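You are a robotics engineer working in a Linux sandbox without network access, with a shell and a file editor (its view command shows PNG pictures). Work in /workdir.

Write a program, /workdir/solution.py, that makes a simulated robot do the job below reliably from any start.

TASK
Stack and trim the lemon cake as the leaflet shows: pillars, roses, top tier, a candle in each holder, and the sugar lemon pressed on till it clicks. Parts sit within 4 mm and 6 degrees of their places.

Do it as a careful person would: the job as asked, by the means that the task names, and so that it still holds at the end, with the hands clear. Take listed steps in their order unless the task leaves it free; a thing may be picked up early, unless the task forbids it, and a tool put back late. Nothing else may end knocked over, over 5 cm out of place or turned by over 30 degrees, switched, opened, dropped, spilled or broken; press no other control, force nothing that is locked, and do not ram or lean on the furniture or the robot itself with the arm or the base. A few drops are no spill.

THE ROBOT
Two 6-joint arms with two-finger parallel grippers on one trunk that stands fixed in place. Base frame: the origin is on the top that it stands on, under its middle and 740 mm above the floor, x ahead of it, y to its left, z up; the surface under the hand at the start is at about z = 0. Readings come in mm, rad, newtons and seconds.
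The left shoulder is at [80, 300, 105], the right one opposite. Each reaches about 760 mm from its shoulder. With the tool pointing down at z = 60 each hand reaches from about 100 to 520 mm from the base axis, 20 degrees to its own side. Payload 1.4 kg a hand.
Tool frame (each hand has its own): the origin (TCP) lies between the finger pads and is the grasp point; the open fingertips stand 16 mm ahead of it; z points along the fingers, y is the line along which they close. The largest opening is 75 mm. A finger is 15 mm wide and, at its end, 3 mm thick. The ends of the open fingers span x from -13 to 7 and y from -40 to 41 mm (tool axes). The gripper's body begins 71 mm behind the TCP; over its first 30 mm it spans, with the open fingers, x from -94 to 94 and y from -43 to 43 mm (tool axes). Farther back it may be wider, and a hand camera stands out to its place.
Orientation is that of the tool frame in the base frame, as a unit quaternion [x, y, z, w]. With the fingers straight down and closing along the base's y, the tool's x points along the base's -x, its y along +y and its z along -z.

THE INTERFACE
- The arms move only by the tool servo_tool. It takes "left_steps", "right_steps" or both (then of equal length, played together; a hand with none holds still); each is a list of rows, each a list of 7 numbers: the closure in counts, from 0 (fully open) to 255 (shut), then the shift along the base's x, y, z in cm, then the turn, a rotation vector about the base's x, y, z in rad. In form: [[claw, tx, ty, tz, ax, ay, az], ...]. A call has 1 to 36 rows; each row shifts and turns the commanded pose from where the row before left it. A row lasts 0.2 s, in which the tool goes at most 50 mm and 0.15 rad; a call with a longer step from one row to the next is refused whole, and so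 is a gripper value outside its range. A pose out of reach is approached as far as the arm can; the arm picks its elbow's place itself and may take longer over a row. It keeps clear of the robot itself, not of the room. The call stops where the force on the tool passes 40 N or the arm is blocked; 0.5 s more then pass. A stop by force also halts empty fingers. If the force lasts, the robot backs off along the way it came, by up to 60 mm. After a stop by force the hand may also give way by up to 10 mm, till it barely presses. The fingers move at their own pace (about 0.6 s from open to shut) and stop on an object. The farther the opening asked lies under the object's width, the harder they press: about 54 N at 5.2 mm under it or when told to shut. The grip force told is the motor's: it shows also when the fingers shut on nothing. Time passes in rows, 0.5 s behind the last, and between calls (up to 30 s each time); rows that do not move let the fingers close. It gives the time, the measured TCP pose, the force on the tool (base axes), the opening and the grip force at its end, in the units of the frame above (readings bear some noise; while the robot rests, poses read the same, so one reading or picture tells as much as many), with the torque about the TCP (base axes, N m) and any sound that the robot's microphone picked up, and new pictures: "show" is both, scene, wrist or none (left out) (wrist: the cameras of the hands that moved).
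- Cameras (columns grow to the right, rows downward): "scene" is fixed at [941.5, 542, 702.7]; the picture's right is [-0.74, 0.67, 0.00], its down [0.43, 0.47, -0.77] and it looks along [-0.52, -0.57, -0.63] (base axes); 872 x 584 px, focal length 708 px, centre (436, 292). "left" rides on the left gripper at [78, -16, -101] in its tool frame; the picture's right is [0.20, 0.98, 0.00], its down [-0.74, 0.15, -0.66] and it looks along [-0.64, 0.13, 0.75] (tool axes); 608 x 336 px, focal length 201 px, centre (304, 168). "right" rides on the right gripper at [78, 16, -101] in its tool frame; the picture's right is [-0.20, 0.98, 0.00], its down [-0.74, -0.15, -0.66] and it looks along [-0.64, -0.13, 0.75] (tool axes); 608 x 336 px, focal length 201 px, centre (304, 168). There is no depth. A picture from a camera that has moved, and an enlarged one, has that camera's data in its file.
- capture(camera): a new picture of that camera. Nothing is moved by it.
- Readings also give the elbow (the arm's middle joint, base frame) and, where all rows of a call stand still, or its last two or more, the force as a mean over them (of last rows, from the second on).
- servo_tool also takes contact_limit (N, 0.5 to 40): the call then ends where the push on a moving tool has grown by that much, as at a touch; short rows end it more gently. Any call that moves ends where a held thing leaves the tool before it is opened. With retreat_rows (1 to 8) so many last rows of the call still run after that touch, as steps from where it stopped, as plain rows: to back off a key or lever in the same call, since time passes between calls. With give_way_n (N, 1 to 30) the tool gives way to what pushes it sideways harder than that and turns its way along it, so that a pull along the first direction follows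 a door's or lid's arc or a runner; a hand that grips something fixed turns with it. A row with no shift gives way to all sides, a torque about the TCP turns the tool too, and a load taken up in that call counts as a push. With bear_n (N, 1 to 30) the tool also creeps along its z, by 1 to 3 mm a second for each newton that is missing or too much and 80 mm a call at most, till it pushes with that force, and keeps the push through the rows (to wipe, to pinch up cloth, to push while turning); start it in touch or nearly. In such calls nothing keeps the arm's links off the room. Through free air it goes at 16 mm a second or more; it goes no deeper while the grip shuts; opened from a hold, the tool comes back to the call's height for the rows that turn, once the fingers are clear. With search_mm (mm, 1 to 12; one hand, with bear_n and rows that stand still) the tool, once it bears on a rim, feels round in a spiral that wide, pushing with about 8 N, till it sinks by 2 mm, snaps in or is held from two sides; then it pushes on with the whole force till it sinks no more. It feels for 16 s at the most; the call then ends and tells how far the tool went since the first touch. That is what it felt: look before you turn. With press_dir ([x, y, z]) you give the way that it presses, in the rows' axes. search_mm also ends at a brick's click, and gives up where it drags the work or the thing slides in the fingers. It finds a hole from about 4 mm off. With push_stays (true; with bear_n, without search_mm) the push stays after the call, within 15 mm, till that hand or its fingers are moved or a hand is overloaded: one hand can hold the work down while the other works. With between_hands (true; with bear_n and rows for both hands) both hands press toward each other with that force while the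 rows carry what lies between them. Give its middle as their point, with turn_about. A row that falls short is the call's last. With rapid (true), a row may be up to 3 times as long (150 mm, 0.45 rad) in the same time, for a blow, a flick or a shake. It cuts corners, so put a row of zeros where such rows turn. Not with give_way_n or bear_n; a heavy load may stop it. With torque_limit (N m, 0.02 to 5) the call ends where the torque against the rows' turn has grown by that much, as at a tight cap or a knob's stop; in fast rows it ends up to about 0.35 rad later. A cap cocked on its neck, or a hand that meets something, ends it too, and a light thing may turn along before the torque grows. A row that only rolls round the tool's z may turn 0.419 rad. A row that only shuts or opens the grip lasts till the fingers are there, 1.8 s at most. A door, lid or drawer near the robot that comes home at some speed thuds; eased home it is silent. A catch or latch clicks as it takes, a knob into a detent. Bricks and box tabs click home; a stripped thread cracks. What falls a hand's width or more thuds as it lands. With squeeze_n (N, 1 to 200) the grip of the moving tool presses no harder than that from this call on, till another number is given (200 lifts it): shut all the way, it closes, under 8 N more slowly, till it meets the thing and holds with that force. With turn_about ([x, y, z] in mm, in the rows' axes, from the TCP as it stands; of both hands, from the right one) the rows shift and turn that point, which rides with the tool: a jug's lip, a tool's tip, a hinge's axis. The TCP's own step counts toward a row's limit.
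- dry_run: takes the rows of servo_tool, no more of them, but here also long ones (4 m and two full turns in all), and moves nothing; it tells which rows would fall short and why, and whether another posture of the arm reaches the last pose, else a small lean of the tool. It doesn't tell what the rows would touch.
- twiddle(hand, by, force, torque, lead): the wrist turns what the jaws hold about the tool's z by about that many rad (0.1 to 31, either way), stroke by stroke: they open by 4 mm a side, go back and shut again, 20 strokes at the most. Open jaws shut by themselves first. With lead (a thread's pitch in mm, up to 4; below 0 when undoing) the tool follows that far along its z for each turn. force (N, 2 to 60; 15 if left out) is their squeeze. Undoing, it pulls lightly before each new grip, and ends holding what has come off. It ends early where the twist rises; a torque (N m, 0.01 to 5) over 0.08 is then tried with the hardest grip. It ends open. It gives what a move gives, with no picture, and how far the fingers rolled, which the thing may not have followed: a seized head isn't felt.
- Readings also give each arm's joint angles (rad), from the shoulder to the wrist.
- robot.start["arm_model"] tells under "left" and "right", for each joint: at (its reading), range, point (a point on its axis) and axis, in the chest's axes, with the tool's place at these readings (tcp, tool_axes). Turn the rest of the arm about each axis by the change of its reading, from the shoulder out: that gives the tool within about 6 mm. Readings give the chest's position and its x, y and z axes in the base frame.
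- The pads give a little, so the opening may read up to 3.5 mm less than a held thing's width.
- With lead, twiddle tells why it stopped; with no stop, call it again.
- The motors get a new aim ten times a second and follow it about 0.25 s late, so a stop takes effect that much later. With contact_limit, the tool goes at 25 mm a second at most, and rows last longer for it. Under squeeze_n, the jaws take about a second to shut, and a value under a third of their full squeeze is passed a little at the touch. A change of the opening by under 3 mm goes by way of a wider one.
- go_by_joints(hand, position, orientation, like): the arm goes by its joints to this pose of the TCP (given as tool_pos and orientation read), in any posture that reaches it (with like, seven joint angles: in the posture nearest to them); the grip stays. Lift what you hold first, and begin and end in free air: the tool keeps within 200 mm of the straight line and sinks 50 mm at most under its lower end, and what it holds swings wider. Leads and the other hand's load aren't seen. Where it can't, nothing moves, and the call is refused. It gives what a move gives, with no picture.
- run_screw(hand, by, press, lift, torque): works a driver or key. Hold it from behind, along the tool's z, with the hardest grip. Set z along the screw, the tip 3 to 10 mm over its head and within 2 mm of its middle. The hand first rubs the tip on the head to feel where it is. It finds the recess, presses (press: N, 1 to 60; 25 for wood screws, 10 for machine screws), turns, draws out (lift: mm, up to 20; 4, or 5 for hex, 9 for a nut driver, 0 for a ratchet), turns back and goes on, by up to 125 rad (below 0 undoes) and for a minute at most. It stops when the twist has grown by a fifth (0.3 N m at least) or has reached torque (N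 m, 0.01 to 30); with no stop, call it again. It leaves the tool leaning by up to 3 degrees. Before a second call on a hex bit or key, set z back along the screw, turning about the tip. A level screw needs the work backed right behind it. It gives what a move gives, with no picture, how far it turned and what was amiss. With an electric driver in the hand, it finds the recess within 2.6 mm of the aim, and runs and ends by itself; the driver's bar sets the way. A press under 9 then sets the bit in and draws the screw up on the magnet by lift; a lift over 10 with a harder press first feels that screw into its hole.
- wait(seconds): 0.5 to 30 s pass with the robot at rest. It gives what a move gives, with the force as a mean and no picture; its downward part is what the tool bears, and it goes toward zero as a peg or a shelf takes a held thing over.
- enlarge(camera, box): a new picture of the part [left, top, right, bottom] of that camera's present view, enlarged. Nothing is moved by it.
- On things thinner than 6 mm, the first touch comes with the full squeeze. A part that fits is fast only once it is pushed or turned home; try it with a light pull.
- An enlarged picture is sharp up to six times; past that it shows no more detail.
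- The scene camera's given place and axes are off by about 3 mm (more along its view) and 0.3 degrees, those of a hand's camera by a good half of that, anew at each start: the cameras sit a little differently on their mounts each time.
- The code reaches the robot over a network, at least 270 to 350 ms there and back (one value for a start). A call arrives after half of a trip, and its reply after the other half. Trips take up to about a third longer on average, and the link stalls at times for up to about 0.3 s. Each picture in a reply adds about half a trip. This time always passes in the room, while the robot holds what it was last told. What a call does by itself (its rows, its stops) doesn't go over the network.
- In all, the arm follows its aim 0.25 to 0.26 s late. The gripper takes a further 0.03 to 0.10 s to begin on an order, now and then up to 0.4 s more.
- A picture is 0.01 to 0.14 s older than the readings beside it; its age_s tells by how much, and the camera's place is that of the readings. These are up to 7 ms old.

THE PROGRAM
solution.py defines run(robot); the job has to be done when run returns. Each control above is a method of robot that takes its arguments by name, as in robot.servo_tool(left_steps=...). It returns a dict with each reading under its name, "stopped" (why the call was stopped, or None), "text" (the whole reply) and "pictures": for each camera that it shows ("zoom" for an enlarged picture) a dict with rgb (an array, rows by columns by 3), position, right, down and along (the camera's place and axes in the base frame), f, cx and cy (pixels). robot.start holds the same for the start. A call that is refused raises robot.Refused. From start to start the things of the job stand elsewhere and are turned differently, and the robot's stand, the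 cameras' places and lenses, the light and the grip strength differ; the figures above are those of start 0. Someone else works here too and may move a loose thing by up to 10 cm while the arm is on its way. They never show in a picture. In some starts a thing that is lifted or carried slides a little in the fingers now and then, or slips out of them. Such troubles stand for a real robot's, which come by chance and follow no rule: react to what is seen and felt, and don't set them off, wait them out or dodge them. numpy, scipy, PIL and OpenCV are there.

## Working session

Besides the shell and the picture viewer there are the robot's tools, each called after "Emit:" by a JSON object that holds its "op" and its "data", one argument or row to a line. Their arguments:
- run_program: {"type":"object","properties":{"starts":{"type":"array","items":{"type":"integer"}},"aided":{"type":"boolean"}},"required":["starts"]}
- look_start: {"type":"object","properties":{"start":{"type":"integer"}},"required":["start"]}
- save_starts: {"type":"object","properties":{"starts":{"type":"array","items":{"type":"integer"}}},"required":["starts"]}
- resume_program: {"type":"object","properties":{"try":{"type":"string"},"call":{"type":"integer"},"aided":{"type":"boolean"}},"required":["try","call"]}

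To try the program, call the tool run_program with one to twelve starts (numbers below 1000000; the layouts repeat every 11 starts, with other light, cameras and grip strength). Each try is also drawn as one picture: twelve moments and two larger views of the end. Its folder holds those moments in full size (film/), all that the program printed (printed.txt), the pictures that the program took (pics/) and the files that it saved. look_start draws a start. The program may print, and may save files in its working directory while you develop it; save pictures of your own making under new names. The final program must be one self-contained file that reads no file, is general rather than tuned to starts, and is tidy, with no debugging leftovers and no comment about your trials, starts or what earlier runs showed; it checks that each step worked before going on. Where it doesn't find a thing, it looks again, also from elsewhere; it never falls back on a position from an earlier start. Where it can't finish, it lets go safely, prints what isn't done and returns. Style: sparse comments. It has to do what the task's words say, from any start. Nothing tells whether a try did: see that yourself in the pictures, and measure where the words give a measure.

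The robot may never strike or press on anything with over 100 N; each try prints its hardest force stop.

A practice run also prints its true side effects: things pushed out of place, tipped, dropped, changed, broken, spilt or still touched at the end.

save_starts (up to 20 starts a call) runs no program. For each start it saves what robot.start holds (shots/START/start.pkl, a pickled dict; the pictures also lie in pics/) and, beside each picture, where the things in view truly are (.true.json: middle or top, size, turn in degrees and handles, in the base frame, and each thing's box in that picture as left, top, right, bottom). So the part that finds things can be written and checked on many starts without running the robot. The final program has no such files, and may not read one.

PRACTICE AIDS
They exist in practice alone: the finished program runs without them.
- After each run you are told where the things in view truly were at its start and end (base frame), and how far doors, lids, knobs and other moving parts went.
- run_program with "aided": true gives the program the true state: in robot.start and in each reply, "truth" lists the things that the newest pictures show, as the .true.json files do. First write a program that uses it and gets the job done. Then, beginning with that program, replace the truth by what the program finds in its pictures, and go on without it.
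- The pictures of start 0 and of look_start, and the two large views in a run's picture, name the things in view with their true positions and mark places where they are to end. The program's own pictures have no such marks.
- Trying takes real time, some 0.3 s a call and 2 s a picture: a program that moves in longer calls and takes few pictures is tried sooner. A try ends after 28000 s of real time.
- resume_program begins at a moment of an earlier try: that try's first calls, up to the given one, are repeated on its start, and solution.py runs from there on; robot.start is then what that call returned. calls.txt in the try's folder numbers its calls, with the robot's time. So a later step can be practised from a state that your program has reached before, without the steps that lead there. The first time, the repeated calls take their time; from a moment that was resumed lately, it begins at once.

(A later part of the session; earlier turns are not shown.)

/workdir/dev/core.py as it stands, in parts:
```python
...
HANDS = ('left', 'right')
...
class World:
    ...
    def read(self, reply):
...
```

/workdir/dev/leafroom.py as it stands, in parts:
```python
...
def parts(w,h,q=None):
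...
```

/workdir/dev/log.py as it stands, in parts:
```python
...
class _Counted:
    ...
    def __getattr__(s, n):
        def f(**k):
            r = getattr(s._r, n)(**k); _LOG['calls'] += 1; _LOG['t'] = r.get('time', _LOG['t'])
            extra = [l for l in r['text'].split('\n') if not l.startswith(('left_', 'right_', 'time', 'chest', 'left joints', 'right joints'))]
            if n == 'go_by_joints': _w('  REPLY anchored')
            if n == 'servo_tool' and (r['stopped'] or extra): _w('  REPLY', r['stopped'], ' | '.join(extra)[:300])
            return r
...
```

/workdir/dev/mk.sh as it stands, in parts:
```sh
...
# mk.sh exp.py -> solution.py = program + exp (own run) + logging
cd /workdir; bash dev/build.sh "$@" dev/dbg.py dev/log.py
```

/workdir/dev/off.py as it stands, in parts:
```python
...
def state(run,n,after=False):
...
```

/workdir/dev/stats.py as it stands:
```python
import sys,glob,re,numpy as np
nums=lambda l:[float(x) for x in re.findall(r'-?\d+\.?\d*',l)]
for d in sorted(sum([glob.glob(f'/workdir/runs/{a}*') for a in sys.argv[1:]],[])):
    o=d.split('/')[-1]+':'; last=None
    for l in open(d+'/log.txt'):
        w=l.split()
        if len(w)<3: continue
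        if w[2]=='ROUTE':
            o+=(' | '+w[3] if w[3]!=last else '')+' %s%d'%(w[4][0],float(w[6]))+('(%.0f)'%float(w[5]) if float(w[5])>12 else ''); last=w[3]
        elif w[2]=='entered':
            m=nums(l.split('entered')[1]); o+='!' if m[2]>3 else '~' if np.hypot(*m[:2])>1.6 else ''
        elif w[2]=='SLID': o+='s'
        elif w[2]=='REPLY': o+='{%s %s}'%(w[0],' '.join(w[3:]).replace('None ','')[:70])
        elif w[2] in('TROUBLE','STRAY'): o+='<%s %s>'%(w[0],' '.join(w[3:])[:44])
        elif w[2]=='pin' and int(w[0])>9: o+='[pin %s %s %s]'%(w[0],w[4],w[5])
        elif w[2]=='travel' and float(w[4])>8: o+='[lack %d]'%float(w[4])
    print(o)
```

Emit:
{"op": "run_program", "data": {
  "starts": [44,45,46,47,48,49,50,51,52,53,54,62]
}}

```text
start 44: the program ran to its end; ended at 1316 s after 709 calls; force stops 0; side effects: none; picture: runs/019_start44/film.png
truly, at the start (base frame, mm): bottom cake tier middle [467.0, -14.0, 33.0], turned 82.0 degrees; cake pillar middle [444.0, -275.0, 49.0], turned 97.0 degrees; cake pillar middle [438.0, -220.0, 49.0], turned 97.0 degrees; cake pillar middle [385.0, -282.0, 49.0], turned 97.0 degrees; cake pillar middle [378.0, -228.0, 49.0], turned 97.0 degrees; sugar rose middle [509.0, 185.0, 25.0], turned 85.0 degrees; sugar rose middle [515.0, 255.0, 25.0], turned 85.0 degrees; sugar rose middle [521.0, 325.0, 25.0], turned 85.0 degrees; sugar rose middle [460.0, 190.0, 25.0], turned 85.0 degrees; sugar rose middle [465.0, 259.0, 25.0], turned 85.0 degrees; sugar rose middle [471.0, 329.0, 25.0], turned 85.0 degrees; top cake tier middle [467.0, -378.0, 82.0], turned 97.0 degrees; candle holder middle [406.0, 182.0, 22.0], turned 85.0 degrees; cake candle middle [356.0, 186.0, 38.0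], turned 85.0 degrees; candle holder middle [410.0, 236.0, 22.0], turned 85.0 degrees; cake candle middle [361.0, 241.0, 38.0], turned 85.0 degrees
truly, at the end (base frame, mm): bottom cake tier middle [467.0, -14.0, 33.0], turned 82.0 degrees; cake pillar middle [492.0, -45.0, 79.0], turned -165.0 degrees; cake pillar middle [500.0, 11.0, 79.0], turned -141.0 degrees; cake pillar middle [443.0, 19.0, 79.0], turned -170.0 degrees; sugar rose middle [412.0, 29.0, 66.0], turned 45.0 degrees; sugar rose middle [477.0, 55.0, 66.0], turned 38.0 degrees; sugar rose middle [458.0, -83.0, 66.0], turned 50.0 degrees; sugar rose middle [532.0, 12.0, 66.0], turned 65.0 degrees; sugar rose middle [522.0, -57.0, 66.0], turned 71.0 degrees; top cake tier middle [468.0, -13.0, 159.0], turned 172.0 degrees; candle holder middle [501.0, -18.0, 164.0], turned 79.0 degrees; cake candle middle [501.0, -18.0, 200.0], turned 40.0 degrees; candle holder middle [434.0, -9.0, 164.0], turned 109.0 degrees; cake candle middle [472.0, 20.0, 200.0], turned 124.0 degrees; candle holder middle [472.0, 20.0, 164.0], turned 110.0 degrees; cake candle middle [434.0, -9.0, 200.0], turned 109.0 degrees
real 2333 s

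start 45: the program ran to its end; ended at 1837 s after 904 calls; force stops 0; side effects: none; picture: runs/019_start45/film.png
truly, at the start (base frame, mm): bottom cake tier middle [501.0, 70.0, 33.0], turned 79.0 degrees; cake pillar middle [448.0, -232.0, 49.0], turned 92.0 degrees; cake pillar middle [446.0, -177.0, 49.0], turned 92.0 degrees; cake pillar middle [388.0, -234.0, 49.0], turned 92.0 degrees; cake pillar middle [386.0, -179.0, 49.0], turned 92.0 degrees; sugar rose middle [514.0, 294.0, 25.0], turned 81.0 degrees; sugar rose middle [525.0, 363.0, 25.0], turned 81.0 degrees; sugar rose middle [537.0, 432.0, 25.0], turned 81.0 degrees; sugar rose middle [465.0, 302.0, 25.0], turned 81.0 degrees; sugar rose middle [476.0, 371.0, 25.0], turned 81.0 degrees; sugar rose middle [487.0, 440.0, 25.0], turned 81.0 degrees; top cake tier middle [461.0, -337.0, 82.0], turned 92.0 degrees; candle holder middle [410.0, 299.0, 22.0], turned 81.0 degrees; cake candle middle [361.0, 307.0, 38.0], turned 81.0 degrees; candle holder middle [419.0, 353.0, 22.0], turned 81.0 degrees; cake candle middle [370.0, 361.0, 38.0], turned 81.0 degrees
truly, at the end (base frame, mm): bottom cake tier middle [501.0, 70.0, 33.0], turned 79.0 degrees; cake pillar middle [479.0, 104.0, 79.0], turned 109.0 degrees; cake pillar middle [524.0, 37.0, 79.0], turned 168.0 degrees; cake pillar middle [468.0, 48.0, 79.0], turned -155.0 degrees; cake pillar middle [535.0, 92.0, 79.0], turned 130.0 degrees; sugar rose middle [488.0, 1.0, 66.0], turned 64.0 degrees; sugar rose middle [449.0, 117.0, 66.0], turned 45.0 degrees; sugar rose middle [554.0, 25.0, 66.0], turned 116.0 degrees; sugar rose middle [568.0, 93.0, 66.0], turned -74.0 degrees; sugar rose middle [515.0, 139.0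, 66.0], turned 20.0 degrees; sugar rose middle [436.0, 48.0, 66.0], turned 61.0 degrees; top cake tier middle [313.0, -15.0, 45.0], turned 87.0 degrees; candle holder middle [426.0, -51.0, 8.0], turned 44.0 degrees; cake candle middle [395.0, -131.0, 4.0], turned -114.0 degrees; cake candle middle [470.0, -40.0, 4.0], turned -91.0 degrees; candle holder middle [377.0, -16.0, 8.0], turned -169.0 degrees
real 3279 s

start 46: the program ran to its end; ended at 1064 s after 628 calls; force stops 0; side effects: none; picture: runs/019_start46/film.png
truly, at the start (base frame, mm): bottom cake tier middle [397.0, 141.0, 33.0], turned 87.0 degrees; cake pillar middle [400.0, -131.0, 49.0], turned 105.0 degrees; cake pillar middle [386.0, -78.0, 49.0], turned 105.0 degrees; cake pillar middle [342.0, -146.0, 49.0], turned 105.0 degrees; cake pillar middle [328.0, -93.0, 49.0], turned 105.0 degrees; sugar rose middle [467.0, 341.0, 25.0], turned 80.0 degrees; sugar rose middle [479.0, 410.0, 25.0], turned 80.0 degrees; sugar rose middle [491.0, 479.0, 25.0], turned 80.0 degrees; sugar rose middle [418.0, 349.0, 25.0], turned 80.0 degrees; sugar rose middle [430.0, 418.0, 25.0], turned 80.0 degrees; sugar rose middle [441.0, 487.0, 25.0], turned 80.0 degrees; top cake tier middle [437.0, -230.0, 82.0], turned 105.0 degrees; candle holder middle [364.0, 346.0, 22.0], turned 80.0 degrees; cake candle middle [314.0, 354.0, 38.0], turned 80.0 degrees; candle holder middle [373.0, 400.0, 22.0], turned 80.0 degrees; cake candle middle [323.0, 408.0, 38.0], turned 80.0 degrees
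truly, at the end (base frame, mm): bottom cake tier middle [397.0, 141.0, 33.0], turned 87.0 degrees; cake pillar middle [424.0, 112.0, 79.0], turned -176.0 degrees; cake pillar middle [368.0, 115.0, 79.0], turned 103.0 degrees; cake pillar middle [427.0, 168.0, 79.0], turned 107.0 degrees; sugar rose middle [335.0, 110.0, 66.0], turned 88.0 degrees; sugar rose middle [459.0, 173.0, 66.0], turned 76.0 degrees; sugar rose middle [394.0, 71.0, 66.0], turned 8.0 degrees; sugar rose middle [456.0, 103.0, 66.0], turned 60.0 degrees; sugar rose middle [401.0, 211.0, 66.0], turned 41.0 degrees; top cake tier middle [398.0, 142.0, 159.0], turned 177.0 degrees; candle holder middle [364.0, 143.0, 164.0], turned 90.0 degrees; cake candle middle [364.0, 143.0, 200.0], turned 134.0 degrees; candle holder middle [396.0, 108.0, 164.0], turned 64.0 degrees; cake candle middle [396.0, 108.0, 200.0], turned 98.0 degrees; candle holder middle [431.0, 140.0, 164.0], turned 46.0 degrees; cake candle middle [399.0, 176.0, 200.0], turned 82.0 degrees
real 1933 s

start 47: the program ran to its end; ended at 1173 s after 719 calls; force stops 0; side effects: none; picture: runs/019_start47/film.png
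truly, at the start (base frame, mm): bottom cake tier middle [474.0, -37.0, 33.0], turned 63.0 degrees; cake pillar middle [424.0, -320.0, 49.0], turned 82.0 degrees; cake pillar middle [432.0, -266.0, 49.0], turned 82.0 degrees; cake pillar middle [365.0, -312.0, 49.0], turned 82.0 degrees; cake pillar middle [372.0, -257.0, 49.0], turned 82.0 degrees; sugar rose middle [520.0, 182.0, 25.0], turned 82.0 degrees; sugar rose middle [529.0, 251.0, 25.0], turned 82.0 degrees; sugar rose middle [539.0, 321.0, 25.0], turned 82.0 degrees; sugar rose middle [470.0, 189.0, 25.0], turned 82.0 degrees; sugar rose middle [480.0, 258.0, 25.0], turned 82.0 degrees; sugar rose middle [490.0, 328.0, 25.0], turned 82.0 degrees; top cake tier middle [419.0, -426.0, 82.0], turned 82.0 degrees; candle holder middle [416.0, 184.0, 22.0], turned 82.0 degrees; cake candle middle [366.0, 191.0, 38.0], turned 82.0 degrees; candle holder middle [424.0, 238.0, 22.0], turned 82.0 degrees; cake candle middle [374.0, 245.0, 38.0], turned 82.0 degrees
truly, at the end (base frame, mm): bottom cake tier middle [474.0, -37.0, 33.0], turned 63.0 degrees; cake pillar middle [512.0, -24.0, 79.0], turned 160.0 degrees; cake pillar middle [462.0, 2.0, 79.0], turned 169.0 degrees; sugar rose middle [512.0, -95.0, 66.0], turned 26.0 degrees; sugar rose middle [404.0, -41.0, 66.0], turned 52.0 degrees; sugar rose middle [436.0, 21.0, 66.0], turned 58.0 degrees; sugar rose middle [443.0, -99.0, 66.0], turned 56.0 degrees; sugar rose middle [544.0, -32.0, 66.0], turned 70.0 degrees; sugar rose middle [505.0, 25.0, 66.0], turned 24.0 degrees; top cake tier middle [474.0, -37.0, 159.0], turned 153.0 degrees; candle holder middle [505.0, -52.0, 164.0], turned 124.0 degrees; cake candle middle [490.0, -7.0, 200.0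], turned 7.0 degrees; candle holder middle [459.0, -67.0, 164.0], turned -8.0 degrees; cake candle middle [443.0, -21.0, 200.0], turned -16.0 degrees; candle holder middle [444.0, -21.0, 164.0], turned 68.0 degrees; cake candle middle [459.0, -67.0, 200.0], turned -25.0 degrees
real 2177 s

start 48: the program ran to its end; ended at 1323 s after 715 calls; force stops 0; side effects: ck holder3 is still touched; picture: runs/019_start48/film.png
truly, at the start (base frame, mm): bottom cake tier middle [489.0, -43.0, 33.0], turned 73.0 degrees; cake pillar middle [427.0, -294.0, 49.0], turned 101.0 degrees; cake pillar middle [417.0, -240.0, 49.0], turned 101.0 degrees; cake pillar middle [368.0, -306.0, 49.0], turned 101.0 degrees; cake pillar middle [358.0, -252.0, 49.0], turned 101.0 degrees; sugar rose middle [539.0, 196.0, 25.0], turned 101.0 degrees; sugar rose middle [526.0, 265.0, 25.0], turned 101.0 degrees; sugar rose middle [513.0, 334.0, 25.0], turned 101.0 degrees; sugar rose middle [490.0, 187.0, 25.0], turned 101.0 degrees; sugar rose middle [477.0, 256.0, 25.0], turned 101.0 degrees; sugar rose middle [464.0, 325.0, 25.0], turned 101.0 degrees; top cake tier middle [456.0, -396.0, 82.0], turned 101.0 degrees; candle holder middle [440.0, 165.0, 22.0], turned 101.0 degrees; cake candle middle [391.0, 156.0, 38.0], turned 101.0 degrees; candle holder middle [430.0, 219.0, 22.0], turned 101.0 degrees; cake candle middle [380.0, 210.0, 38.0], turned 101.0 degrees
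truly, at the end (base frame, mm): bottom cake tier middle [489.0, -43.0, 33.0], turned 73.0 degrees; cake pillar middle [525.0, -24.0, 79.0], turned -128.0 degrees; cake pillar middle [509.0, -78.0, 79.0], turned 106.0 degrees; sugar rose middle [511.0, 24.0, 66.0], turned 73.0 degrees; sugar rose middle [422.0, -58.0, 66.0], turned 90.0 degrees; sugar rose middle [442.0, 8.0, 66.0], turned 64.0 degrees; sugar rose middle [536.0, -94.0, 66.0], turned 150.0 degrees; sugar rose middle [468.0, -110.0, 66.0], turned 74.0 degrees; sugar rose middle [558.0, -27.0, 66.0], turned 97.0 degrees; top cake tier middle [490.0, -42.0, 159.0], turned -108.0 degrees; candle holder middle [523.0, -52.0, 164.0], turned 153.0 degrees; cake candle middle [391.0, 156.0, 38.0], turned 101.0 degrees; candle holder middle [480.0, -74.0, 164.0], turned 57.0 degrees; cake candle middle [381.0, 210.0, 38.0], turned 101.0 degrees; candle holder middle [420.0, 273.0, 22.0], turned 101.0 degrees; cake candle middle [370.0, 264.0, 38.0], turned 101.0 degrees
Not finished: the holder could not be set down
real 2529 s

start 49: the program ran to its end; ended at 1236 s after 697 calls; force stops 1, the hardest at 40 N; side effects: none; picture: runs/019_start49/film.png
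truly, at the start (base frame, mm): bottom cake tier middle [487.0, -89.0, 33.0], turned 75.0 degrees; cake pillar middle [461.0, -340.0, 49.0], turned 92.0 degrees; cake pillar middle [459.0, -285.0, 49.0], turned 92.0 degrees; cake pillar middle [401.0, -343.0, 49.0], turned 92.0 degrees; cake pillar middle [399.0, -288.0, 49.0], turned 92.0 degrees; sugar rose middle [517.0, 211.0, 25.0], turned 77.0 degrees; sugar rose middle [532.0, 279.0, 25.0], turned 77.0 degrees; sugar rose middle [548.0, 347.0, 25.0], turned 77.0 degrees; sugar rose middle [468.0, 222.0, 25.0], turned 77.0 degrees; sugar rose middle [484.0, 290.0, 25.0], turned 77.0 degrees; sugar rose middle [499.0, 358.0, 25.0], turned 77.0 degrees; top cake tier middle [475.0, -445.0, 82.0], turned 92.0 degrees; candle holder middle [414.0, 221.0, 22.0], turned 77.0 degrees; cake candle middle [365.0, 232.0, 38.0], turned 77.0 degrees; candle holder middle [426.0, 275.0, 22.0], turned 77.0 degrees; cake candle middle [377.0, 286.0, 38.0], turned 77.0 degrees
truly, at the end (base frame, mm): bottom cake tier middle [487.0, -89.0, 33.0], turned 76.0 degrees; cake pillar middle [522.0, -69.0, 79.0], turned 146.0 degrees; cake pillar middle [508.0, -123.0, 79.0], turned 89.0 degrees; sugar rose middle [470.0, -157.0, 66.0], turned 97.0 degrees; sugar rose middle [438.0, -41.0, 66.0], turned 50.0 degrees; sugar rose middle [555.0, -71.0, 66.0], turned 129.0 degrees; sugar rose middle [538.0, -138.0, 66.0], turned 11.0 degrees; sugar rose middle [420.0, -108.0, 66.0], turned 67.0 degrees; sugar rose middle [505.0, -22.0, 66.0], turned 144.0 degrees; top cake tier middle [488.0, -89.0, 159.0], turned 166.0 degrees; candle holder middle [480.0, -122.0, 164.0], turned -1.0 degrees; cake candle middle [456.0, -81.0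, 200.0], turned 107.0 degrees; candle holder middle [456.0, -81.0, 164.0], turned -15.0 degrees; cake candle middle [497.0, -57.0, 200.0], turned 101.0 degrees; candle holder middle [497.0, -57.0, 164.0], turned 51.0 degrees; cake candle middle [480.0, -123.0, 200.0], turned 81.0 degrees
real 2241 s

start 50: the program ran to its end; ended at 1328 s after 736 calls; force stops 0; side effects: none; picture: runs/019_start50/film.png
truly, at the start (base frame, mm): bottom cake tier middle [446.0, -28.0, 33.0], turned 94.0 degrees; cake pillar middle [432.0, -276.0, 49.0], turned 93.0 degrees; cake pillar middle [430.0, -221.0, 49.0], turned 93.0 degrees; cake pillar middle [372.0, -279.0, 49.0], turned 93.0 degrees; cake pillar middle [370.0, -224.0, 49.0], turned 93.0 degrees; sugar rose middle [546.0, 187.0, 25.0], turned 100.0 degrees; sugar rose middle [533.0, 256.0, 25.0], turned 100.0 degrees; sugar rose middle [520.0, 325.0, 25.0], turned 100.0 degrees; sugar rose middle [496.0, 178.0, 25.0], turned 100.0 degrees; sugar rose middle [484.0, 247.0, 25.0], turned 100.0 degrees; sugar rose middle [471.0, 315.0, 25.0], turned 100.0 degrees; top cake tier middle [447.0, -381.0, 82.0], turned 93.0 degrees; candle holder middle [447.0, 156.0, 22.0], turned 100.0 degrees; cake candle middle [397.0, 147.0, 38.0], turned 100.0 degrees; candle holder middle [437.0, 210.0, 22.0], turned 100.0 degrees; cake candle middle [387.0, 201.0, 38.0], turned 100.0 degrees
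truly, at the end (base frame, mm): bottom cake tier middle [446.0, -28.0, 33.0], turned 94.0 degrees; cake pillar middle [416.0, -2.0, 79.0], turned 180.0 degrees; cake pillar middle [477.0, -54.0, 79.0], turned 170.0 degrees; cake pillar middle [472.0, 2.0, 79.0], turned -150.0 degrees; sugar rose middle [383.0, 2.0, 66.0], turned 153.0 degrees; sugar rose middle [388.0, -67.0, 66.0], turned 157.0 degrees; sugar rose middle [441.0, 41.0, 66.0], turned 81.0 degrees; sugar rose middle [504.0, 11.0, 66.0], turned 96.0 degrees; sugar rose middle [451.0, -98.0, 66.0], turned 66.0 degrees; sugar rose middle [509.0, -59.0, 66.0], turned 19.0 degrees; top cake tier middle [446.0, -28.0, 159.0], turned -176.0 degrees; candle holder middle [449.0, -62.0, 164.0], turned 68.0 degrees; cake candle middle [481.0, -26.0, 200.0], turned 80.0 degrees; candle holder middle [481.0, -26.0, 164.0], turned 117.0 degrees; cake candle middle [450.0, -62.0, 200.0], turned 60.0 degrees; candle holder middle [444.0, 6.0, 164.0], turned 115.0 degrees
real 2462 s

start 51: the program ran to its end; ended at 1411 s after 819 calls; force stops 0; side effects: none; picture: runs/019_start51/film.png
truly, at the start (base frame, mm): bottom cake tier middle [491.0, -42.0, 33.0], turned 97.0 degrees; cake pillar middle [457.0, -304.0, 49.0], turned 117.0 degrees; cake pillar middle [431.0, -255.0, 49.0], turned 117.0 degrees; cake pillar middle [403.0, -332.0, 49.0], turned 117.0 degrees; cake pillar middle [378.0, -283.0, 49.0], turned 117.0 degrees; sugar rose middle [549.0, 169.0, 25.0], turned 99.0 degrees; sugar rose middle [538.0, 238.0, 25.0], turned 99.0 degrees; sugar rose middle [527.0, 307.0, 25.0], turned 99.0 degrees; sugar rose middle [499.0, 161.0, 25.0], turned 99.0 degrees; sugar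 rose middle [488.0, 230.0, 25.0], turned 99.0 degrees; sugar rose middle [477.0, 299.0, 25.0], turned 99.0 degrees; top cake tier middle [513.0, -393.0, 82.0], turned 117.0 degrees; candle holder middle [449.0, 140.0, 22.0], turned 99.0 degrees; cake candle middle [399.0, 133.0, 38.0], turned 99.0 degrees; candle holder middle [440.0, 195.0, 22.0], turned 99.0 degrees; cake candle middle [391.0, 187.0, 38.0], turned 99.0 degrees
truly, at the end (base frame, mm): bottom cake tier middle [492.0, -42.0, 33.0], turned 97.0 degrees; cake pillar middle [517.0, -10.0, 79.0], turned 167.0 degrees; cake pillar middle [524.0, -66.0, 79.0], turned 143.0 degrees; cake pillar middle [460.0, -17.0, 79.0], turned 105.0 degrees; sugar rose middle [427.0, -16.0, 66.0], turned 85.0 degrees; sugar rose middle [483.0, 27.0, 66.0], turned 95.0 degrees; sugar rose middle [500.0, -111.0, 66.0], turned 83.0 degrees; sugar rose middle [557.0, -69.0, 66.0], turned 56.0 degrees; sugar rose middle [547.0, 0.0, 66.0], turned 88.0 degrees; top cake tier middle [492.0, -42.0, 159.0], turned -172.0 degrees; candle holder middle [488.0, -9.0, 164.0], turned 50.0 degrees; cake candle middle [487.0, -9.0, 200.0], turned 131.0 degrees; candle holder middle [459.0, -47.0, 164.0], turned 100.0 degrees; cake candle middle [496.0, -76.0, 200.0], turned 136.0 degrees; candle holder middle [497.0, -76.0, 164.0], turned 136.0 degrees; cake candle middle [525.0, -37.0, 200.0], turned 22.0 degrees
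real 2508 s

start 52: the program ran to its end; ended at 1518 s after 857 calls; force stops 0; side effects: ck holder3 is still touched; picture: runs/019_start52/film.png
truly, at the start (base frame, mm): bottom cake tier middle [466.0, -78.0, 33.0], turned 83.0 degrees; cake pillar middle [448.0, -336.0, 49.0], turned 88.0 degrees; cake pillar middle [450.0, -281.0, 49.0], turned 88.0 degrees; cake pillar middle [388.0, -334.0, 49.0], turned 88.0 degrees; cake pillar middle [390.0, -279.0, 49.0], turned 88.0 degrees; sugar rose middle [541.0, 171.0, 25.0], turned 94.0 degrees; sugar rose middle [537.0, 241.0, 25.0], turned 94.0 degrees; sugar rose middle [533.0, 311.0, 25.0], turned 94.0 degrees; sugar rose middle [491.0, 168.0, 25.0], turned 94.0 degrees; sugar rose middle [487.0, 238.0, 25.0], turned 94.0 degrees; sugar rose middle [483.0, 308.0, 25.0], turned 94.0 degrees; top cake tier middle [455.0, -441.0, 82.0], turned 88.0 degrees; candle holder middle [439.0, 153.0, 22.0], turned 94.0 degrees; cake candle middle [389.0, 150.0, 38.0], turned 94.0 degrees; candle holder middle [436.0, 208.0, 22.0], turned 94.0 degrees; cake candle middle [386.0, 204.0, 38.0], turned 94.0 degrees
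truly, at the end (base frame, mm): bottom cake tier middle [464.0, 14.0, 33.0], turned 75.0 degrees; cake pillar middle [499.0, 33.0, 79.0], turned 88.0 degrees; cake pillar middle [444.0, 47.0, 79.0], turned 57.0 degrees; sugar rose middle [482.0, 82.0, 66.0], turned 64.0 degrees; sugar rose middle [414.0, 63.0, 66.0], turned 74.0 degrees; sugar rose middle [514.0, -35.0, 66.0], turned 62.0 degrees; sugar rose middle [447.0, -54.0, 66.0], turned 137.0 degrees; sugar rose middle [397.0, -5.0, 66.0], turned 84.0 degrees; sugar rose middle [532.0, 32.0, 66.0], turned 34.0 degrees; top cake tier middle [465.0, 12.0, 159.0], turned 165.0 degrees; candle holder middle [497.0, 3.0, 164.0], turned 23.0 degrees; cake candle middle [389.0, 152.0, 38.0], turned 93.0 degrees; candle holder middle [457.0, -20.0, 164.0], turned 58.0 degrees; cake candle middle [386.0, 206.0, 38.0], turned 94.0 degrees; candle holder middle [432.0, 264.0, 22.0], turned 94.0 degrees; cake candle middle [382.0, 261.0, 38.0], turned 94.0 degrees
Not finished: the holder could not be set down
real 2944 s

start 53: the program ran to its end; ended at 1092 s after 627 calls; force stops 0; side effects: none; picture: runs/019_start53/film.png
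truly, at the start (base frame, mm): bottom cake tier middle [475.0, -15.0, 33.0], turned 108.0 degrees; cake pillar middle [452.0, -324.0, 49.0], turned 94.0 degrees; cake pillar middle [449.0, -269.0, 49.0], turned 94.0 degrees; cake pillar middle [392.0, -328.0, 49.0], turned 94.0 degrees; cake pillar middle [389.0, -273.0, 49.0], turned 94.0 degrees; sugar rose middle [517.0, 220.0, 25.0], turned 77.0 degrees; sugar rose middle [532.0, 288.0, 25.0], turned 77.0 degrees; sugar rose middle [548.0, 357.0, 25.0], turned 77.0 degrees; sugar rose middle [468.0, 231.0, 25.0], turned 77.0 degrees; sugar rose middle [484.0, 300.0, 25.0], turned 77.0 degrees; sugar rose middle [499.0, 368.0, 25.0], turned 77.0 degrees; top cake tier middle [469.0, -428.0, 82.0], turned 94.0 degrees; candle holder middle [414.0, 231.0, 22.0], turned 77.0 degrees; cake candle middle [365.0, 242.0, 38.0], turned 77.0 degrees; candle holder middle [426.0, 285.0, 22.0], turned 77.0 degrees; cake candle middle [377.0, 296.0, 38.0], turned 77.0 degrees
truly, at the end (base frame, mm): bottom cake tier middle [476.0, -15.0, 33.0], turned 108.0 degrees; cake pillar middle [512.0, -32.0, 79.0], turned 134.0 degrees; cake pillar middle [458.0, -50.0, 79.0], turned 70.0 degrees; cake pillar middle [494.0, 22.0, 79.0], turned 137.0 degrees; sugar rose middle [429.0, -67.0, 66.0], turned 82.0 degrees; sugar rose middle [522.0, 37.0, 66.0], turned 100.0 degrees; sugar rose middle [497.0, -82.0, 66.0], turned 49.0 degrees; sugar rose middle [545.0, -29.0, 66.0], turned 80.0 degrees; sugar rose middle [408.0, -1.0, 66.0], turned 56.0 degrees; top cake tier middle [476.0, -14.0, 159.0], turned 109.0 degrees; candle holder middle [444.0, -25.0, 164.0], turned -5.0 degrees; cake candle middle [444.0, -25.0, 200.0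], turned -19.0 degrees; candle holder middle [487.0, -46.0, 164.0], turned -42.0 degrees; cake candle middle [466.0, 18.0, 200.0], turned -23.0 degrees; candle holder middle [466.0, 18.0, 164.0], turned 56.0 degrees; cake candle middle [486.0, -46.0, 200.0], turned 92.0 degrees
real 2086 s

start 54: the program ran to its end; ended at 1087 s after 608 calls; force stops 0; side effects: none; picture: runs/019_start54/film.png
truly, at the start (base frame, mm): bottom cake tier middle [408.0, 66.0, 33.0], turned 86.0 degrees; cake pillar middle [420.0, -182.0, 49.0], turned 98.0 degrees; cake pillar middle [413.0, -127.0, 49.0], turned 98.0 degrees; cake pillar middle [361.0, -189.0, 49.0], turned 98.0 degrees; cake pillar middle [354.0, -135.0, 49.0], turned 98.0 degrees; sugar rose middle [534.0, 266.0, 25.0], turned 86.0 degrees; sugar rose middle [539.0, 335.0, 25.0], turned 86.0 degrees; sugar rose middle [544.0, 405.0, 25.0], turned 86.0 degrees; sugar rose middle [484.0, 269.0, 25.0], turned 86.0 degrees; sugar rose middle [489.0, 339.0, 25.0], turned 86.0 degrees; sugar rose middle [494.0, 409.0, 25.0], turned 86.0 degrees; top cake tier middle [444.0, -284.0, 82.0], turned 98.0 degrees; candle holder middle [430.0, 261.0, 22.0], turned 86.0 degrees; cake candle middle [380.0, 265.0, 38.0], turned 86.0 degrees; candle holder middle [434.0, 316.0, 22.0], turned 86.0 degrees; cake candle middle [384.0, 320.0, 38.0], turned 86.0 degrees
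truly, at the end (base frame, mm): bottom cake tier middle [408.0, 66.0, 33.0], turned 86.0 degrees; cake pillar middle [434.0, 36.0, 79.0], turned 94.0 degrees; cake pillar middle [381.0, 96.0, 79.0], turned -161.0 degrees; cake pillar middle [438.0, 92.0, 79.0], turned 91.0 degrees; sugar rose middle [467.0, 27.0, 66.0], turned 48.0 degrees; sugar rose middle [412.0, 136.0, 66.0], turned 54.0 degrees; sugar rose middle [350.0, 105.0, 66.0], turned 55.0 degrees; sugar rose middle [346.0, 35.0, 66.0], turned 98.0 degrees; sugar rose middle [404.0, -4.0, 66.0], turned 23.0 degrees; sugar rose middle [471.0, 97.0, 66.0], turned 75.0 degrees; top cake tier middle [407.0, 65.0, 159.0], turned 86.0 degrees; candle holder middle [409.0, 99.0, 164.0], turned 66.0 degrees; cake candle middle [373.0, 68.0, 200.0], turned 4.0 degrees; candle holder middle [373.0, 68.0, 164.0], turned 44.0 degrees; cake candle middle [409.0, 100.0, 200.0], turned -4.0 degrees; candle holder middle [405.0, 32.0, 164.0], turned 103.0 degrees
real 1997 s

start 62: the program ran to its end; ended at 1481 s after 872 calls; force stops 0; side effects: none; picture: runs/019_start62/film.png
truly, at the start (base frame, mm): bottom cake tier middle [491.0, -42.0, 33.0], turned 97.0 degrees; cake pillar middle [457.0, -304.0, 49.0], turned 117.0 degrees; cake pillar middle [431.0, -255.0, 49.0], turned 117.0 degrees; cake pillar middle [403.0, -332.0, 49.0], turned 117.0 degrees; cake pillar middle [378.0, -283.0, 49.0], turned 117.0 degrees; sugar rose middle [549.0, 169.0, 25.0], turned 99.0 degrees; sugar rose middle [538.0, 238.0, 25.0], turned 99.0 degrees; sugar rose middle [527.0, 307.0, 25.0], turned 99.0 degrees; sugar rose middle [499.0, 161.0, 25.0], turned 99.0 degrees; sugar rose middle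 [488.0, 230.0, 25.0], turned 99.0 degrees; sugar rose middle [477.0, 299.0, 25.0], turned 99.0 degrees; top cake tier middle [513.0, -393.0, 82.0], turned 117.0 degrees; candle holder middle [449.0, 140.0, 22.0], turned 99.0 degrees; cake candle middle [399.0, 133.0, 38.0], turned 99.0 degrees; candle holder middle [440.0, 195.0, 22.0], turned 99.0 degrees; cake candle middle [391.0, 187.0, 38.0], turned 99.0 degrees
truly, at the end (base frame, mm): bottom cake tier middle [492.0, -42.0, 33.0], turned 97.0 degrees; cake pillar middle [516.0, -10.0, 79.0], turned 151.0 degrees; cake pillar middle [524.0, -67.0, 79.0], turned 145.0 degrees; cake pillar middle [468.0, -74.0, 79.0], turned 87.0 degrees; sugar rose middle [436.0, -85.0, 66.0], turned 105.0 degrees; sugar rose middle [427.0, -16.0, 66.0], turned 89.0 degrees; sugar rose middle [548.0, 1.0, 66.0], turned 46.0 degrees; sugar rose middle [483.0, 27.0, 66.0], turned 25.0 degrees; sugar rose middle [501.0, -112.0, 66.0], turned 84.0 degrees; sugar rose middle [557.0, -69.0, 66.0], turned 48.0 degrees; top cake tier middle [492.0, -43.0, 159.0], turned -172.0 degrees; candle holder middle [487.0, -10.0, 164.0], turned 55.0 degrees; cake candle middle [458.0, -49.0, 200.0], turned 124.0 degrees; candle holder middle [458.0, -48.0, 164.0], turned 96.0 degrees; cake candle middle [487.0, -9.0, 200.0], turned 14.0 degrees; candle holder middle [497.0, -76.0, 164.0], turned 142.0 degrees
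real 2714 s
```

```bash
cd /workdir; python dev/stats.py 019 | cut -c1-1100
```

```text
019_start44: | pillar r50 l45 r45 r60 r45 | rose r45(21)[lack 25]{188 the right upper arm leant on something, up to 5 N}<189 the right arm touches the leaflet>[lack 27] l40[lack 27]{206 stopped in row 22 (left hand): the arm was blocked (upper arm on somet}<206 the left arm was stopped on its way>{207 anchored}{208 the left upper arm leant on something, up to 7 N | hardest press of ba}[lack 27]{210 hardest press of base, trunk or arm so far: 45 N | stops so far: 1}{213 hardest press of base, trunk or arm so far: 45 N | stops so far: 1}{215 hardest press of base, trunk or arm so far: 45 N | stops so far: 1}{216 hardest press of base, trunk or arm so far: 45 N | stops so far: 1}{217 hardest press of base, trunk or arm so far: 45 N | stops so far: 1}{219 hardest press of base, trunk or arm so far: 45 N | stops so far: 1}{220 hardest press of base, trunk or arm so far: 45 N | stops so far: 1}{221 hardest press of base, trunk or arm so far: 45 N | stops so far: 1}{223 hardest press of base, trunk or arm so far: 45 N | stops so far: 1}{224 hardest press of base, trunk or arm so far: 45 N |
019_start45: | pillar l60 r60 r55 l35 r55 | rose l-45(22) l30(22) r65(17)[pin 231 tier 0.30][pin 234 tier 0.99] l25 l55 l30 l30 | tier r70 | holder l55 l40 l45 l35 | candle l50 l40 l45 l40 | lemon l55[lack 20]{604 heard: thud, thud, thud, thud}[pin 608 cake 0.56][pin 612 cake 0.56][pin 615 cake 0.80][pin 630 cake 0.57][pin 633 cake 0.57][pin 636 cake 0.80]<637 the cake is not seen where it should be>[pin 643 cake 0.57][pin 645 cake 0.57][pin 648 cake 0.80][pin 652 cake 0.56][pin 655 cake 0.56][pin 658 cake 0.77]<659 the cake is not seen where it should be>[pin 665 cake 0.56][pin 667 cake 0.57][pin 670 cake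 0.78][pin 674 cake 0.56][pin 678 cake 0.55][pin 681 cake 0.79] l65(15)[pin 704 cake 0.56][pin 707 cake 0.56][pin 710 cake 0.79]<710 something was moved> l65(15)[pin 714 cake 0.56][pin 717 cake 0.56][pin 720 cake 0.78][pin 736 cake 0.56][pin 739 cake 0.57][pin 742 cake 0.81]<743 the cake is not seen where it should be>[pin 749 cake 0.55][pin 751 cake 0.49][pin 754 cake 0.80][pin 758 cake 0.57][pin 761 cake 0.57][pin 764 cake 0.79]<765 the cake is not seen where it should be>[pin 771
019_start46: | pillar l60 r50 r55s l25 r50 | rose l15 l20 l25 l30 l25 l25 | tier l55[lack 24] | holder l25 l25 l25 l25 | candle l30 l30 l30 l25 | lemon l40{620 heard: snap}
019_start47: | pillar r45~ l40 r50 r65ssss r45 | rose l40 l50 l25 r45[lack 27][lack 33] l20(15)[lack 29] l35 l35 | tier r35 | holder l45 l40 l45 l35 | candle l50 l45 l45 l40 | lemon r45{711 heard: snap}
019_start48: | pillar r50 r35 r50 r40 | rose r50(16)[lack 25][lack 25] l40(13)[lack 26] l45 r50 l25 l40 l30 | tier r55 | holder r50[lack 32][lack 34]{407 the right upper arm leant on something, up to 5 N}<409 the right arm touches the leaflet> r45 l-50(17)[lack 30]ssss{495 the left upper arm leant on something, up to 4 N}s<502 the holder slid in the fingers>!ss!s!!<598 the holder does not go in>[lack 19]s!<669 the holder does not go in><676 the cake is not seen where it should be><682 the cake is not seen where it should be><688 the cake is not seen where it should be><694 the cake is not seen where it should be><700 the cake is not seen where it should be><706 the cake is not seen where it should be><712 the cake is not seen where it should be>
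019_start49: | pillar r45 r40 r40s r30 | rose r50(16)[lack 30]{141 the right upper arm leant on something, up to 4 N}[lack 30] r20 l50[lack 34] r55[lack 32]{227 stopped in row 2 (right hand): the force on the tool passed its limit }{228 stops so far: 1, the hardest at 40 N}{230 anchored}{231 stops so far: 1, the hardest at 40 N}{232 stops so far: 1, the hardest at 40 N}{233 stops so far: 1, the hardest at 40 N}{236 stops so far: 1, the hardest at 40 N}{238 stops so far: 1, the hardest at 40 N}{239 stops so far: 1, the hardest at 40 N}{240 stops so far: 1, the hardest at 40 N}s{243 stops so far: 1, the hardest at 40 N}{244 stops so far: 1, the hardest at 40 N}{246 stops so far: 1, the hardest at 40 N}{247 stops so far: 1, the hardest at 40 N}{249 stops so far: 1, the hardest at 40 N}{250 stops so far: 1, the hardest at 40 N}{251 stops so far: 1, the hardest at 40 N} l55{252 stops so far: 1, the hardest at 40 N}{253 stops so far: 1, the hardest at 40 N}{256 stops so far: 1, the hardest at 40 N}{258 stops so far: 1, the hardest at 40 N}{259 stops so far: 1, the hardest at 40 N}{260 stop
019_start50: | pillar r60 r45 r50 r35s | rose r45(24)[lack 22]{156 the right upper arm leant on something, up to 4 N}<157 the right arm touches the leaflet>[lack 23] l40 r25 l40(14) r35 l40 r25 l40 l50 l40 | tier r30 | holder r50 r40 l45 l45 | candle r40 r45 l45 l45 | lemon r45{728 heard: snap}
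019_start51: | pillar r45 r35 r40 r35 | rose l45(35) r40(29){167 the right upper arm leant on something, up to 5 N}<168 the right arm touches the leaflet> l-50(21) l45 r40 l50 l45 r40 l45 | tier r45 | holder l55 r60 l55 r40 l55 l55(13) | candle l55 r50 l55 r40 l55 l55 | lemon r55{811 heard: snap}
019_start52: | pillar r45 r35 r35 r25 | rose r50(13)[lack 29]{126 the right upper arm leant on something, up to 4 N}<128 the right arm touches the leaflet> l25[lack 34] r20[lack 34] l55(17) r25 l40[lack 16] r40 l25 l40 l30 | tier r50 | holder l55 r45[lack 38][pin 476 cake 0.89]<476 something was moved> r45 l-50(16)s<516 the holder slid in the fingers>!!!!<577 the holder does not go in>!!!!<633 the holder does not go in>!!<683 the holder does not go in><738 the holder does not go in><802 the holder does not go in> r50<838 the holder is not seen in the fingers><846 the holder is not seen in the fingers><854 the holder is not seen in the fingers>
019_start53: | pillar r45 l55[lack 24]{55 the left upper arm leant on something, up to 5 N}s r50 r55 | rose l45 l35 l40 l40 l25 l40 | tier r55s | holder l45 r55[lack 34]{390 stopped in row 27 (right hand): the arm was blocked (upper arm on some}<390 the right arm was stopped on its way>{391 anchored}{392 the right upper arm leant on something, up to 15 N | hardest press of } l45{394 hardest press of base, trunk or arm so far: 46 N | stops so far: 1}{397 hardest press of base, trunk or arm so far: 46 N | stops so far: 1}{399 hardest press of base, trunk or arm so far: 46 N | stops so far: 1}{400 hardest press of base, trunk or arm so far: 46 N | stops so far: 1}{402 hardest press of base, trunk or arm so far: 46 N | stops so far: 1}{403 hardest press of base, trunk or arm so far: 46 N | stops so far: 1}{404 hardest press of base, trunk or arm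 so far: 46 N | stops so far: 1}{407 hardest press of base, trunk or arm so far: 46 N | stops so far: 1}{409 hardest press of base, trunk or arm so far: 46 N | stops so far: 1}{410 hardest press of base, trunk or arm so far: 46 N | stops so far: 1
019_start54: | pillar l65 r50 r65~s r45 | rose l50 l15 l35 l25 l25 l25 | tier r55 | holder l40 l40~s l25 l30 | candle l30 l35 l30 l25 | lemon r60{600 heard: snap}
019_start62: | pillar r50 r35 r40 r35 | rose l45(28) r40(20) l55(19) l45 r40 l45 l45 r40 l45 | tier r40 | holder l55 r60 l55 r40 l55 l55(13) | candle l60 r50 l60 r40 l60 l60 | lemon r50{864 heard: snap}
```

```bash
cd /workdir && python - <<'EOF'
def sub(path, old, new):
    s = open(path).read()
    assert s.count(old) == 1, (path, old)
    open(path, 'w').write(s.replace(old, new))
sub('dev/log.py', "('left_', 'right_', 'time', 'chest',", "('hardest press', 'stops so far', 'left_', 'right_', 'time', 'chest',")
sub('dev/stats.py', "        elif w[2]=='REPLY': o+=", "        elif w[2]=='REPLY' and w[4:5] in (['hardest'],['stops']): pass\n        elif w[2]=='REPLY': o+=")
sub('dev/stats.py', "    print(o)", "    print(o[:700])")
EOF
cd dev; python - <<'EOF'
from leafroom import *
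for run,c0,c1 in (('019_start44',186,190),('019_start47',200,260),('019_start46',350,362),('019_start45',595,604),('019_start49',135,145),('019_start53',50,58)):
    last=None; k=0
    for l in open(f'/workdir/runs/{run}/log.txt'):
        x=l.split()
        if len(x)>4 and x[2]=='obs' and x[4] in HANDS and c0<=int(x[0])<=c1 and x[0]!=last:
            last=x[0]; w,h,pic,a=state(run,int(x[3])); r=parts(w,h)
            if r[1]<24 and k<1: k+=1; print(run[-2:],x[0],h,'model room %.0f; upper-arm axis to sheet %.0f at t%.2f'%r[:3],r[3].round(),w.q[h])
EOF
awk '$1>=596 && $1<=608' ../runs/019_start45/log.txt | grep -v '  obs' | cut -c1-110; grep -h "^60[2-5] " ../runs/019_start45/moves.txt | cut -c1-130
```

```text
44 187 right model room 8; upper-arm axis to sheet 2 at t0.64 [-154.  234.    2.] [ 0.93  0.93  0.67  0.8  -0.24  0.32]
49 139 right model room 14; upper-arm axis to sheet 2 at t0.77 [-140.  234.    2.] [ 0.9   0.97  0.9   0.31  0.16 -0.07]
 596  1074 entered [-0.37  0.13 -0.89] [ 1.1 -0.6  0.2]
 597  1075 seated 0 [-0.71  0.53  0.51] [ 1.3 -0.5  1.8]
 598  1075 look left 0.93 239.00 0.82 22.00 0.00 0
 598  1075 grip 0.82 22.00 0.91 22.00 0.93
 598  1075 home 0.14
 601  1081 travel left 0.00
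 603  1086 INSPECT pil@ca28,28 1.00 20.00 1.00 20.00 [-0.05 -0.03  0.37] [-0.38  0.29]
 603  1086 INSPECT pil@ca-28,28 0.00 0 0.00 0 [0. 0. 0.] [0. 0.]
 603  1086 INSPECT pil@ca-28,-28 0.00 0 0.00 0 [0. 0. 0.] [0. 0.]
 603  1086 INSPECT pil@ca28,-28 1.00 40.00 0.95 40.00 [-0.16 -0.13  0.66] [-1.55 -0.25]
 603  1086 INSPECT ros@ca70,0 0.80 89.00 0.81 90.00 [0.25 0.29 0.67] [-2.37 -0.62]
 603  1086 INSPECT ros@ca35,60 0.80 90.00 0.79 91.00 [ 0.   -0.03 -0.29] [-2.42 -1.19]
 603  1086 INSPECT ros@ca-34,60 0.00 0 0.00 0 [0. 0. 0.] [0. 0.]
 603  1086 INSPECT ros@ca-70,0 0.00 0 0.00 0 [0. 0. 0.] [0. 0.]
 603  1086 INSPECT ros@ca-35,-60 0.80 89.00 0.80 89.00 [-0.1  -0.26 -1.49] [ 1.49 -3.19]
 603  1086 INSPECT ros@ca35,-60 0.81 88.00 0.80 89.00 [ 0.04 -0.01 -1.36] [-1.19 -0.58]
 603  1086 INSPECT tie@ca0,0 0.95 407.00 0.94 410.00 [-0.12 -1.3   0.95] [0.2  0.42]
 603  1086 INSPECT hol@ti34,0 0.91 34.00 0.86 35.00 [ 0.   -0.01  0.02] [-0.21  0.37]
 603  1086 INSPECT hol@ti0,34 0.85 27.00 0.93 27.00 [0.06 0.06 0.22] [-1.3   1.15]
 603  1086 INSPECT hol@ti-34,0 0.69 29.00 0.62 29.00 [-0.1  -0.19 -0.27] [ 0.04 -0.07]
 603  1086 INSPECT hol@ti0,-34 0.91 35.00 0.97 34.00 [-0.2  -0.33  0.02] [0.27 0.16]
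 603  1086 INSPECT can@ti34,0 0.98 42.00 1.00 42.00 [-0.15 -0.21 -0.15] [-0.4 -0. ]
 603  1086 INSPECT can@ti0,34 0.98 41.00 0.98 41.00 [ 0.23  0.29 -0.85] [-0.24  0.16]
 603  1086 INSPECT can@ti-34,0 1.00 43.00 0.98 42.00 [-0.1  -0.17 -0.98] [0.02 0.06]
 603  1086 INSPECT can@ti0,-34 1.00 42.00 1.00 42.00 [-0.05 -0.09 -0.78] [0.01 0.02]
 603  1086 ROUTE lemon left 8.34 55.00 lem@bl3,-100 lem@ti0,0
 603  1086 travel left 20.53
 604  1102   REPLY None heard: thud, thud, thud, thud
 606  1103 leaflet [256.   -65.4   -0.01] 0.80
 606  1103 check cake 0.48/352 tray 1.00/125 block 1.00/28 lemon 0.93/14
 608  1103 pin scene cake 0.56 763.00 [502.87  71.3    1.37]
 608  1103 travel left 0.01
602 l L0.7 | want -155.6 452.5 -110.4 | miss -1.1 -1.1 -1.6 | dq 1260 -141 366 299 -6 -2 | eq 2 -3 9 -1 -3 -0 | sag -5 -0 7 -0 8 -
605 l L0.7 | want 200.0 -734.6 -89.7 | miss 0.2 -1.4 2.5 | dq -1585 951 -776 -763 -81 66 | eq -3 0 -6 -2 10 -4 | sag -6 2 0 0 10 -
```

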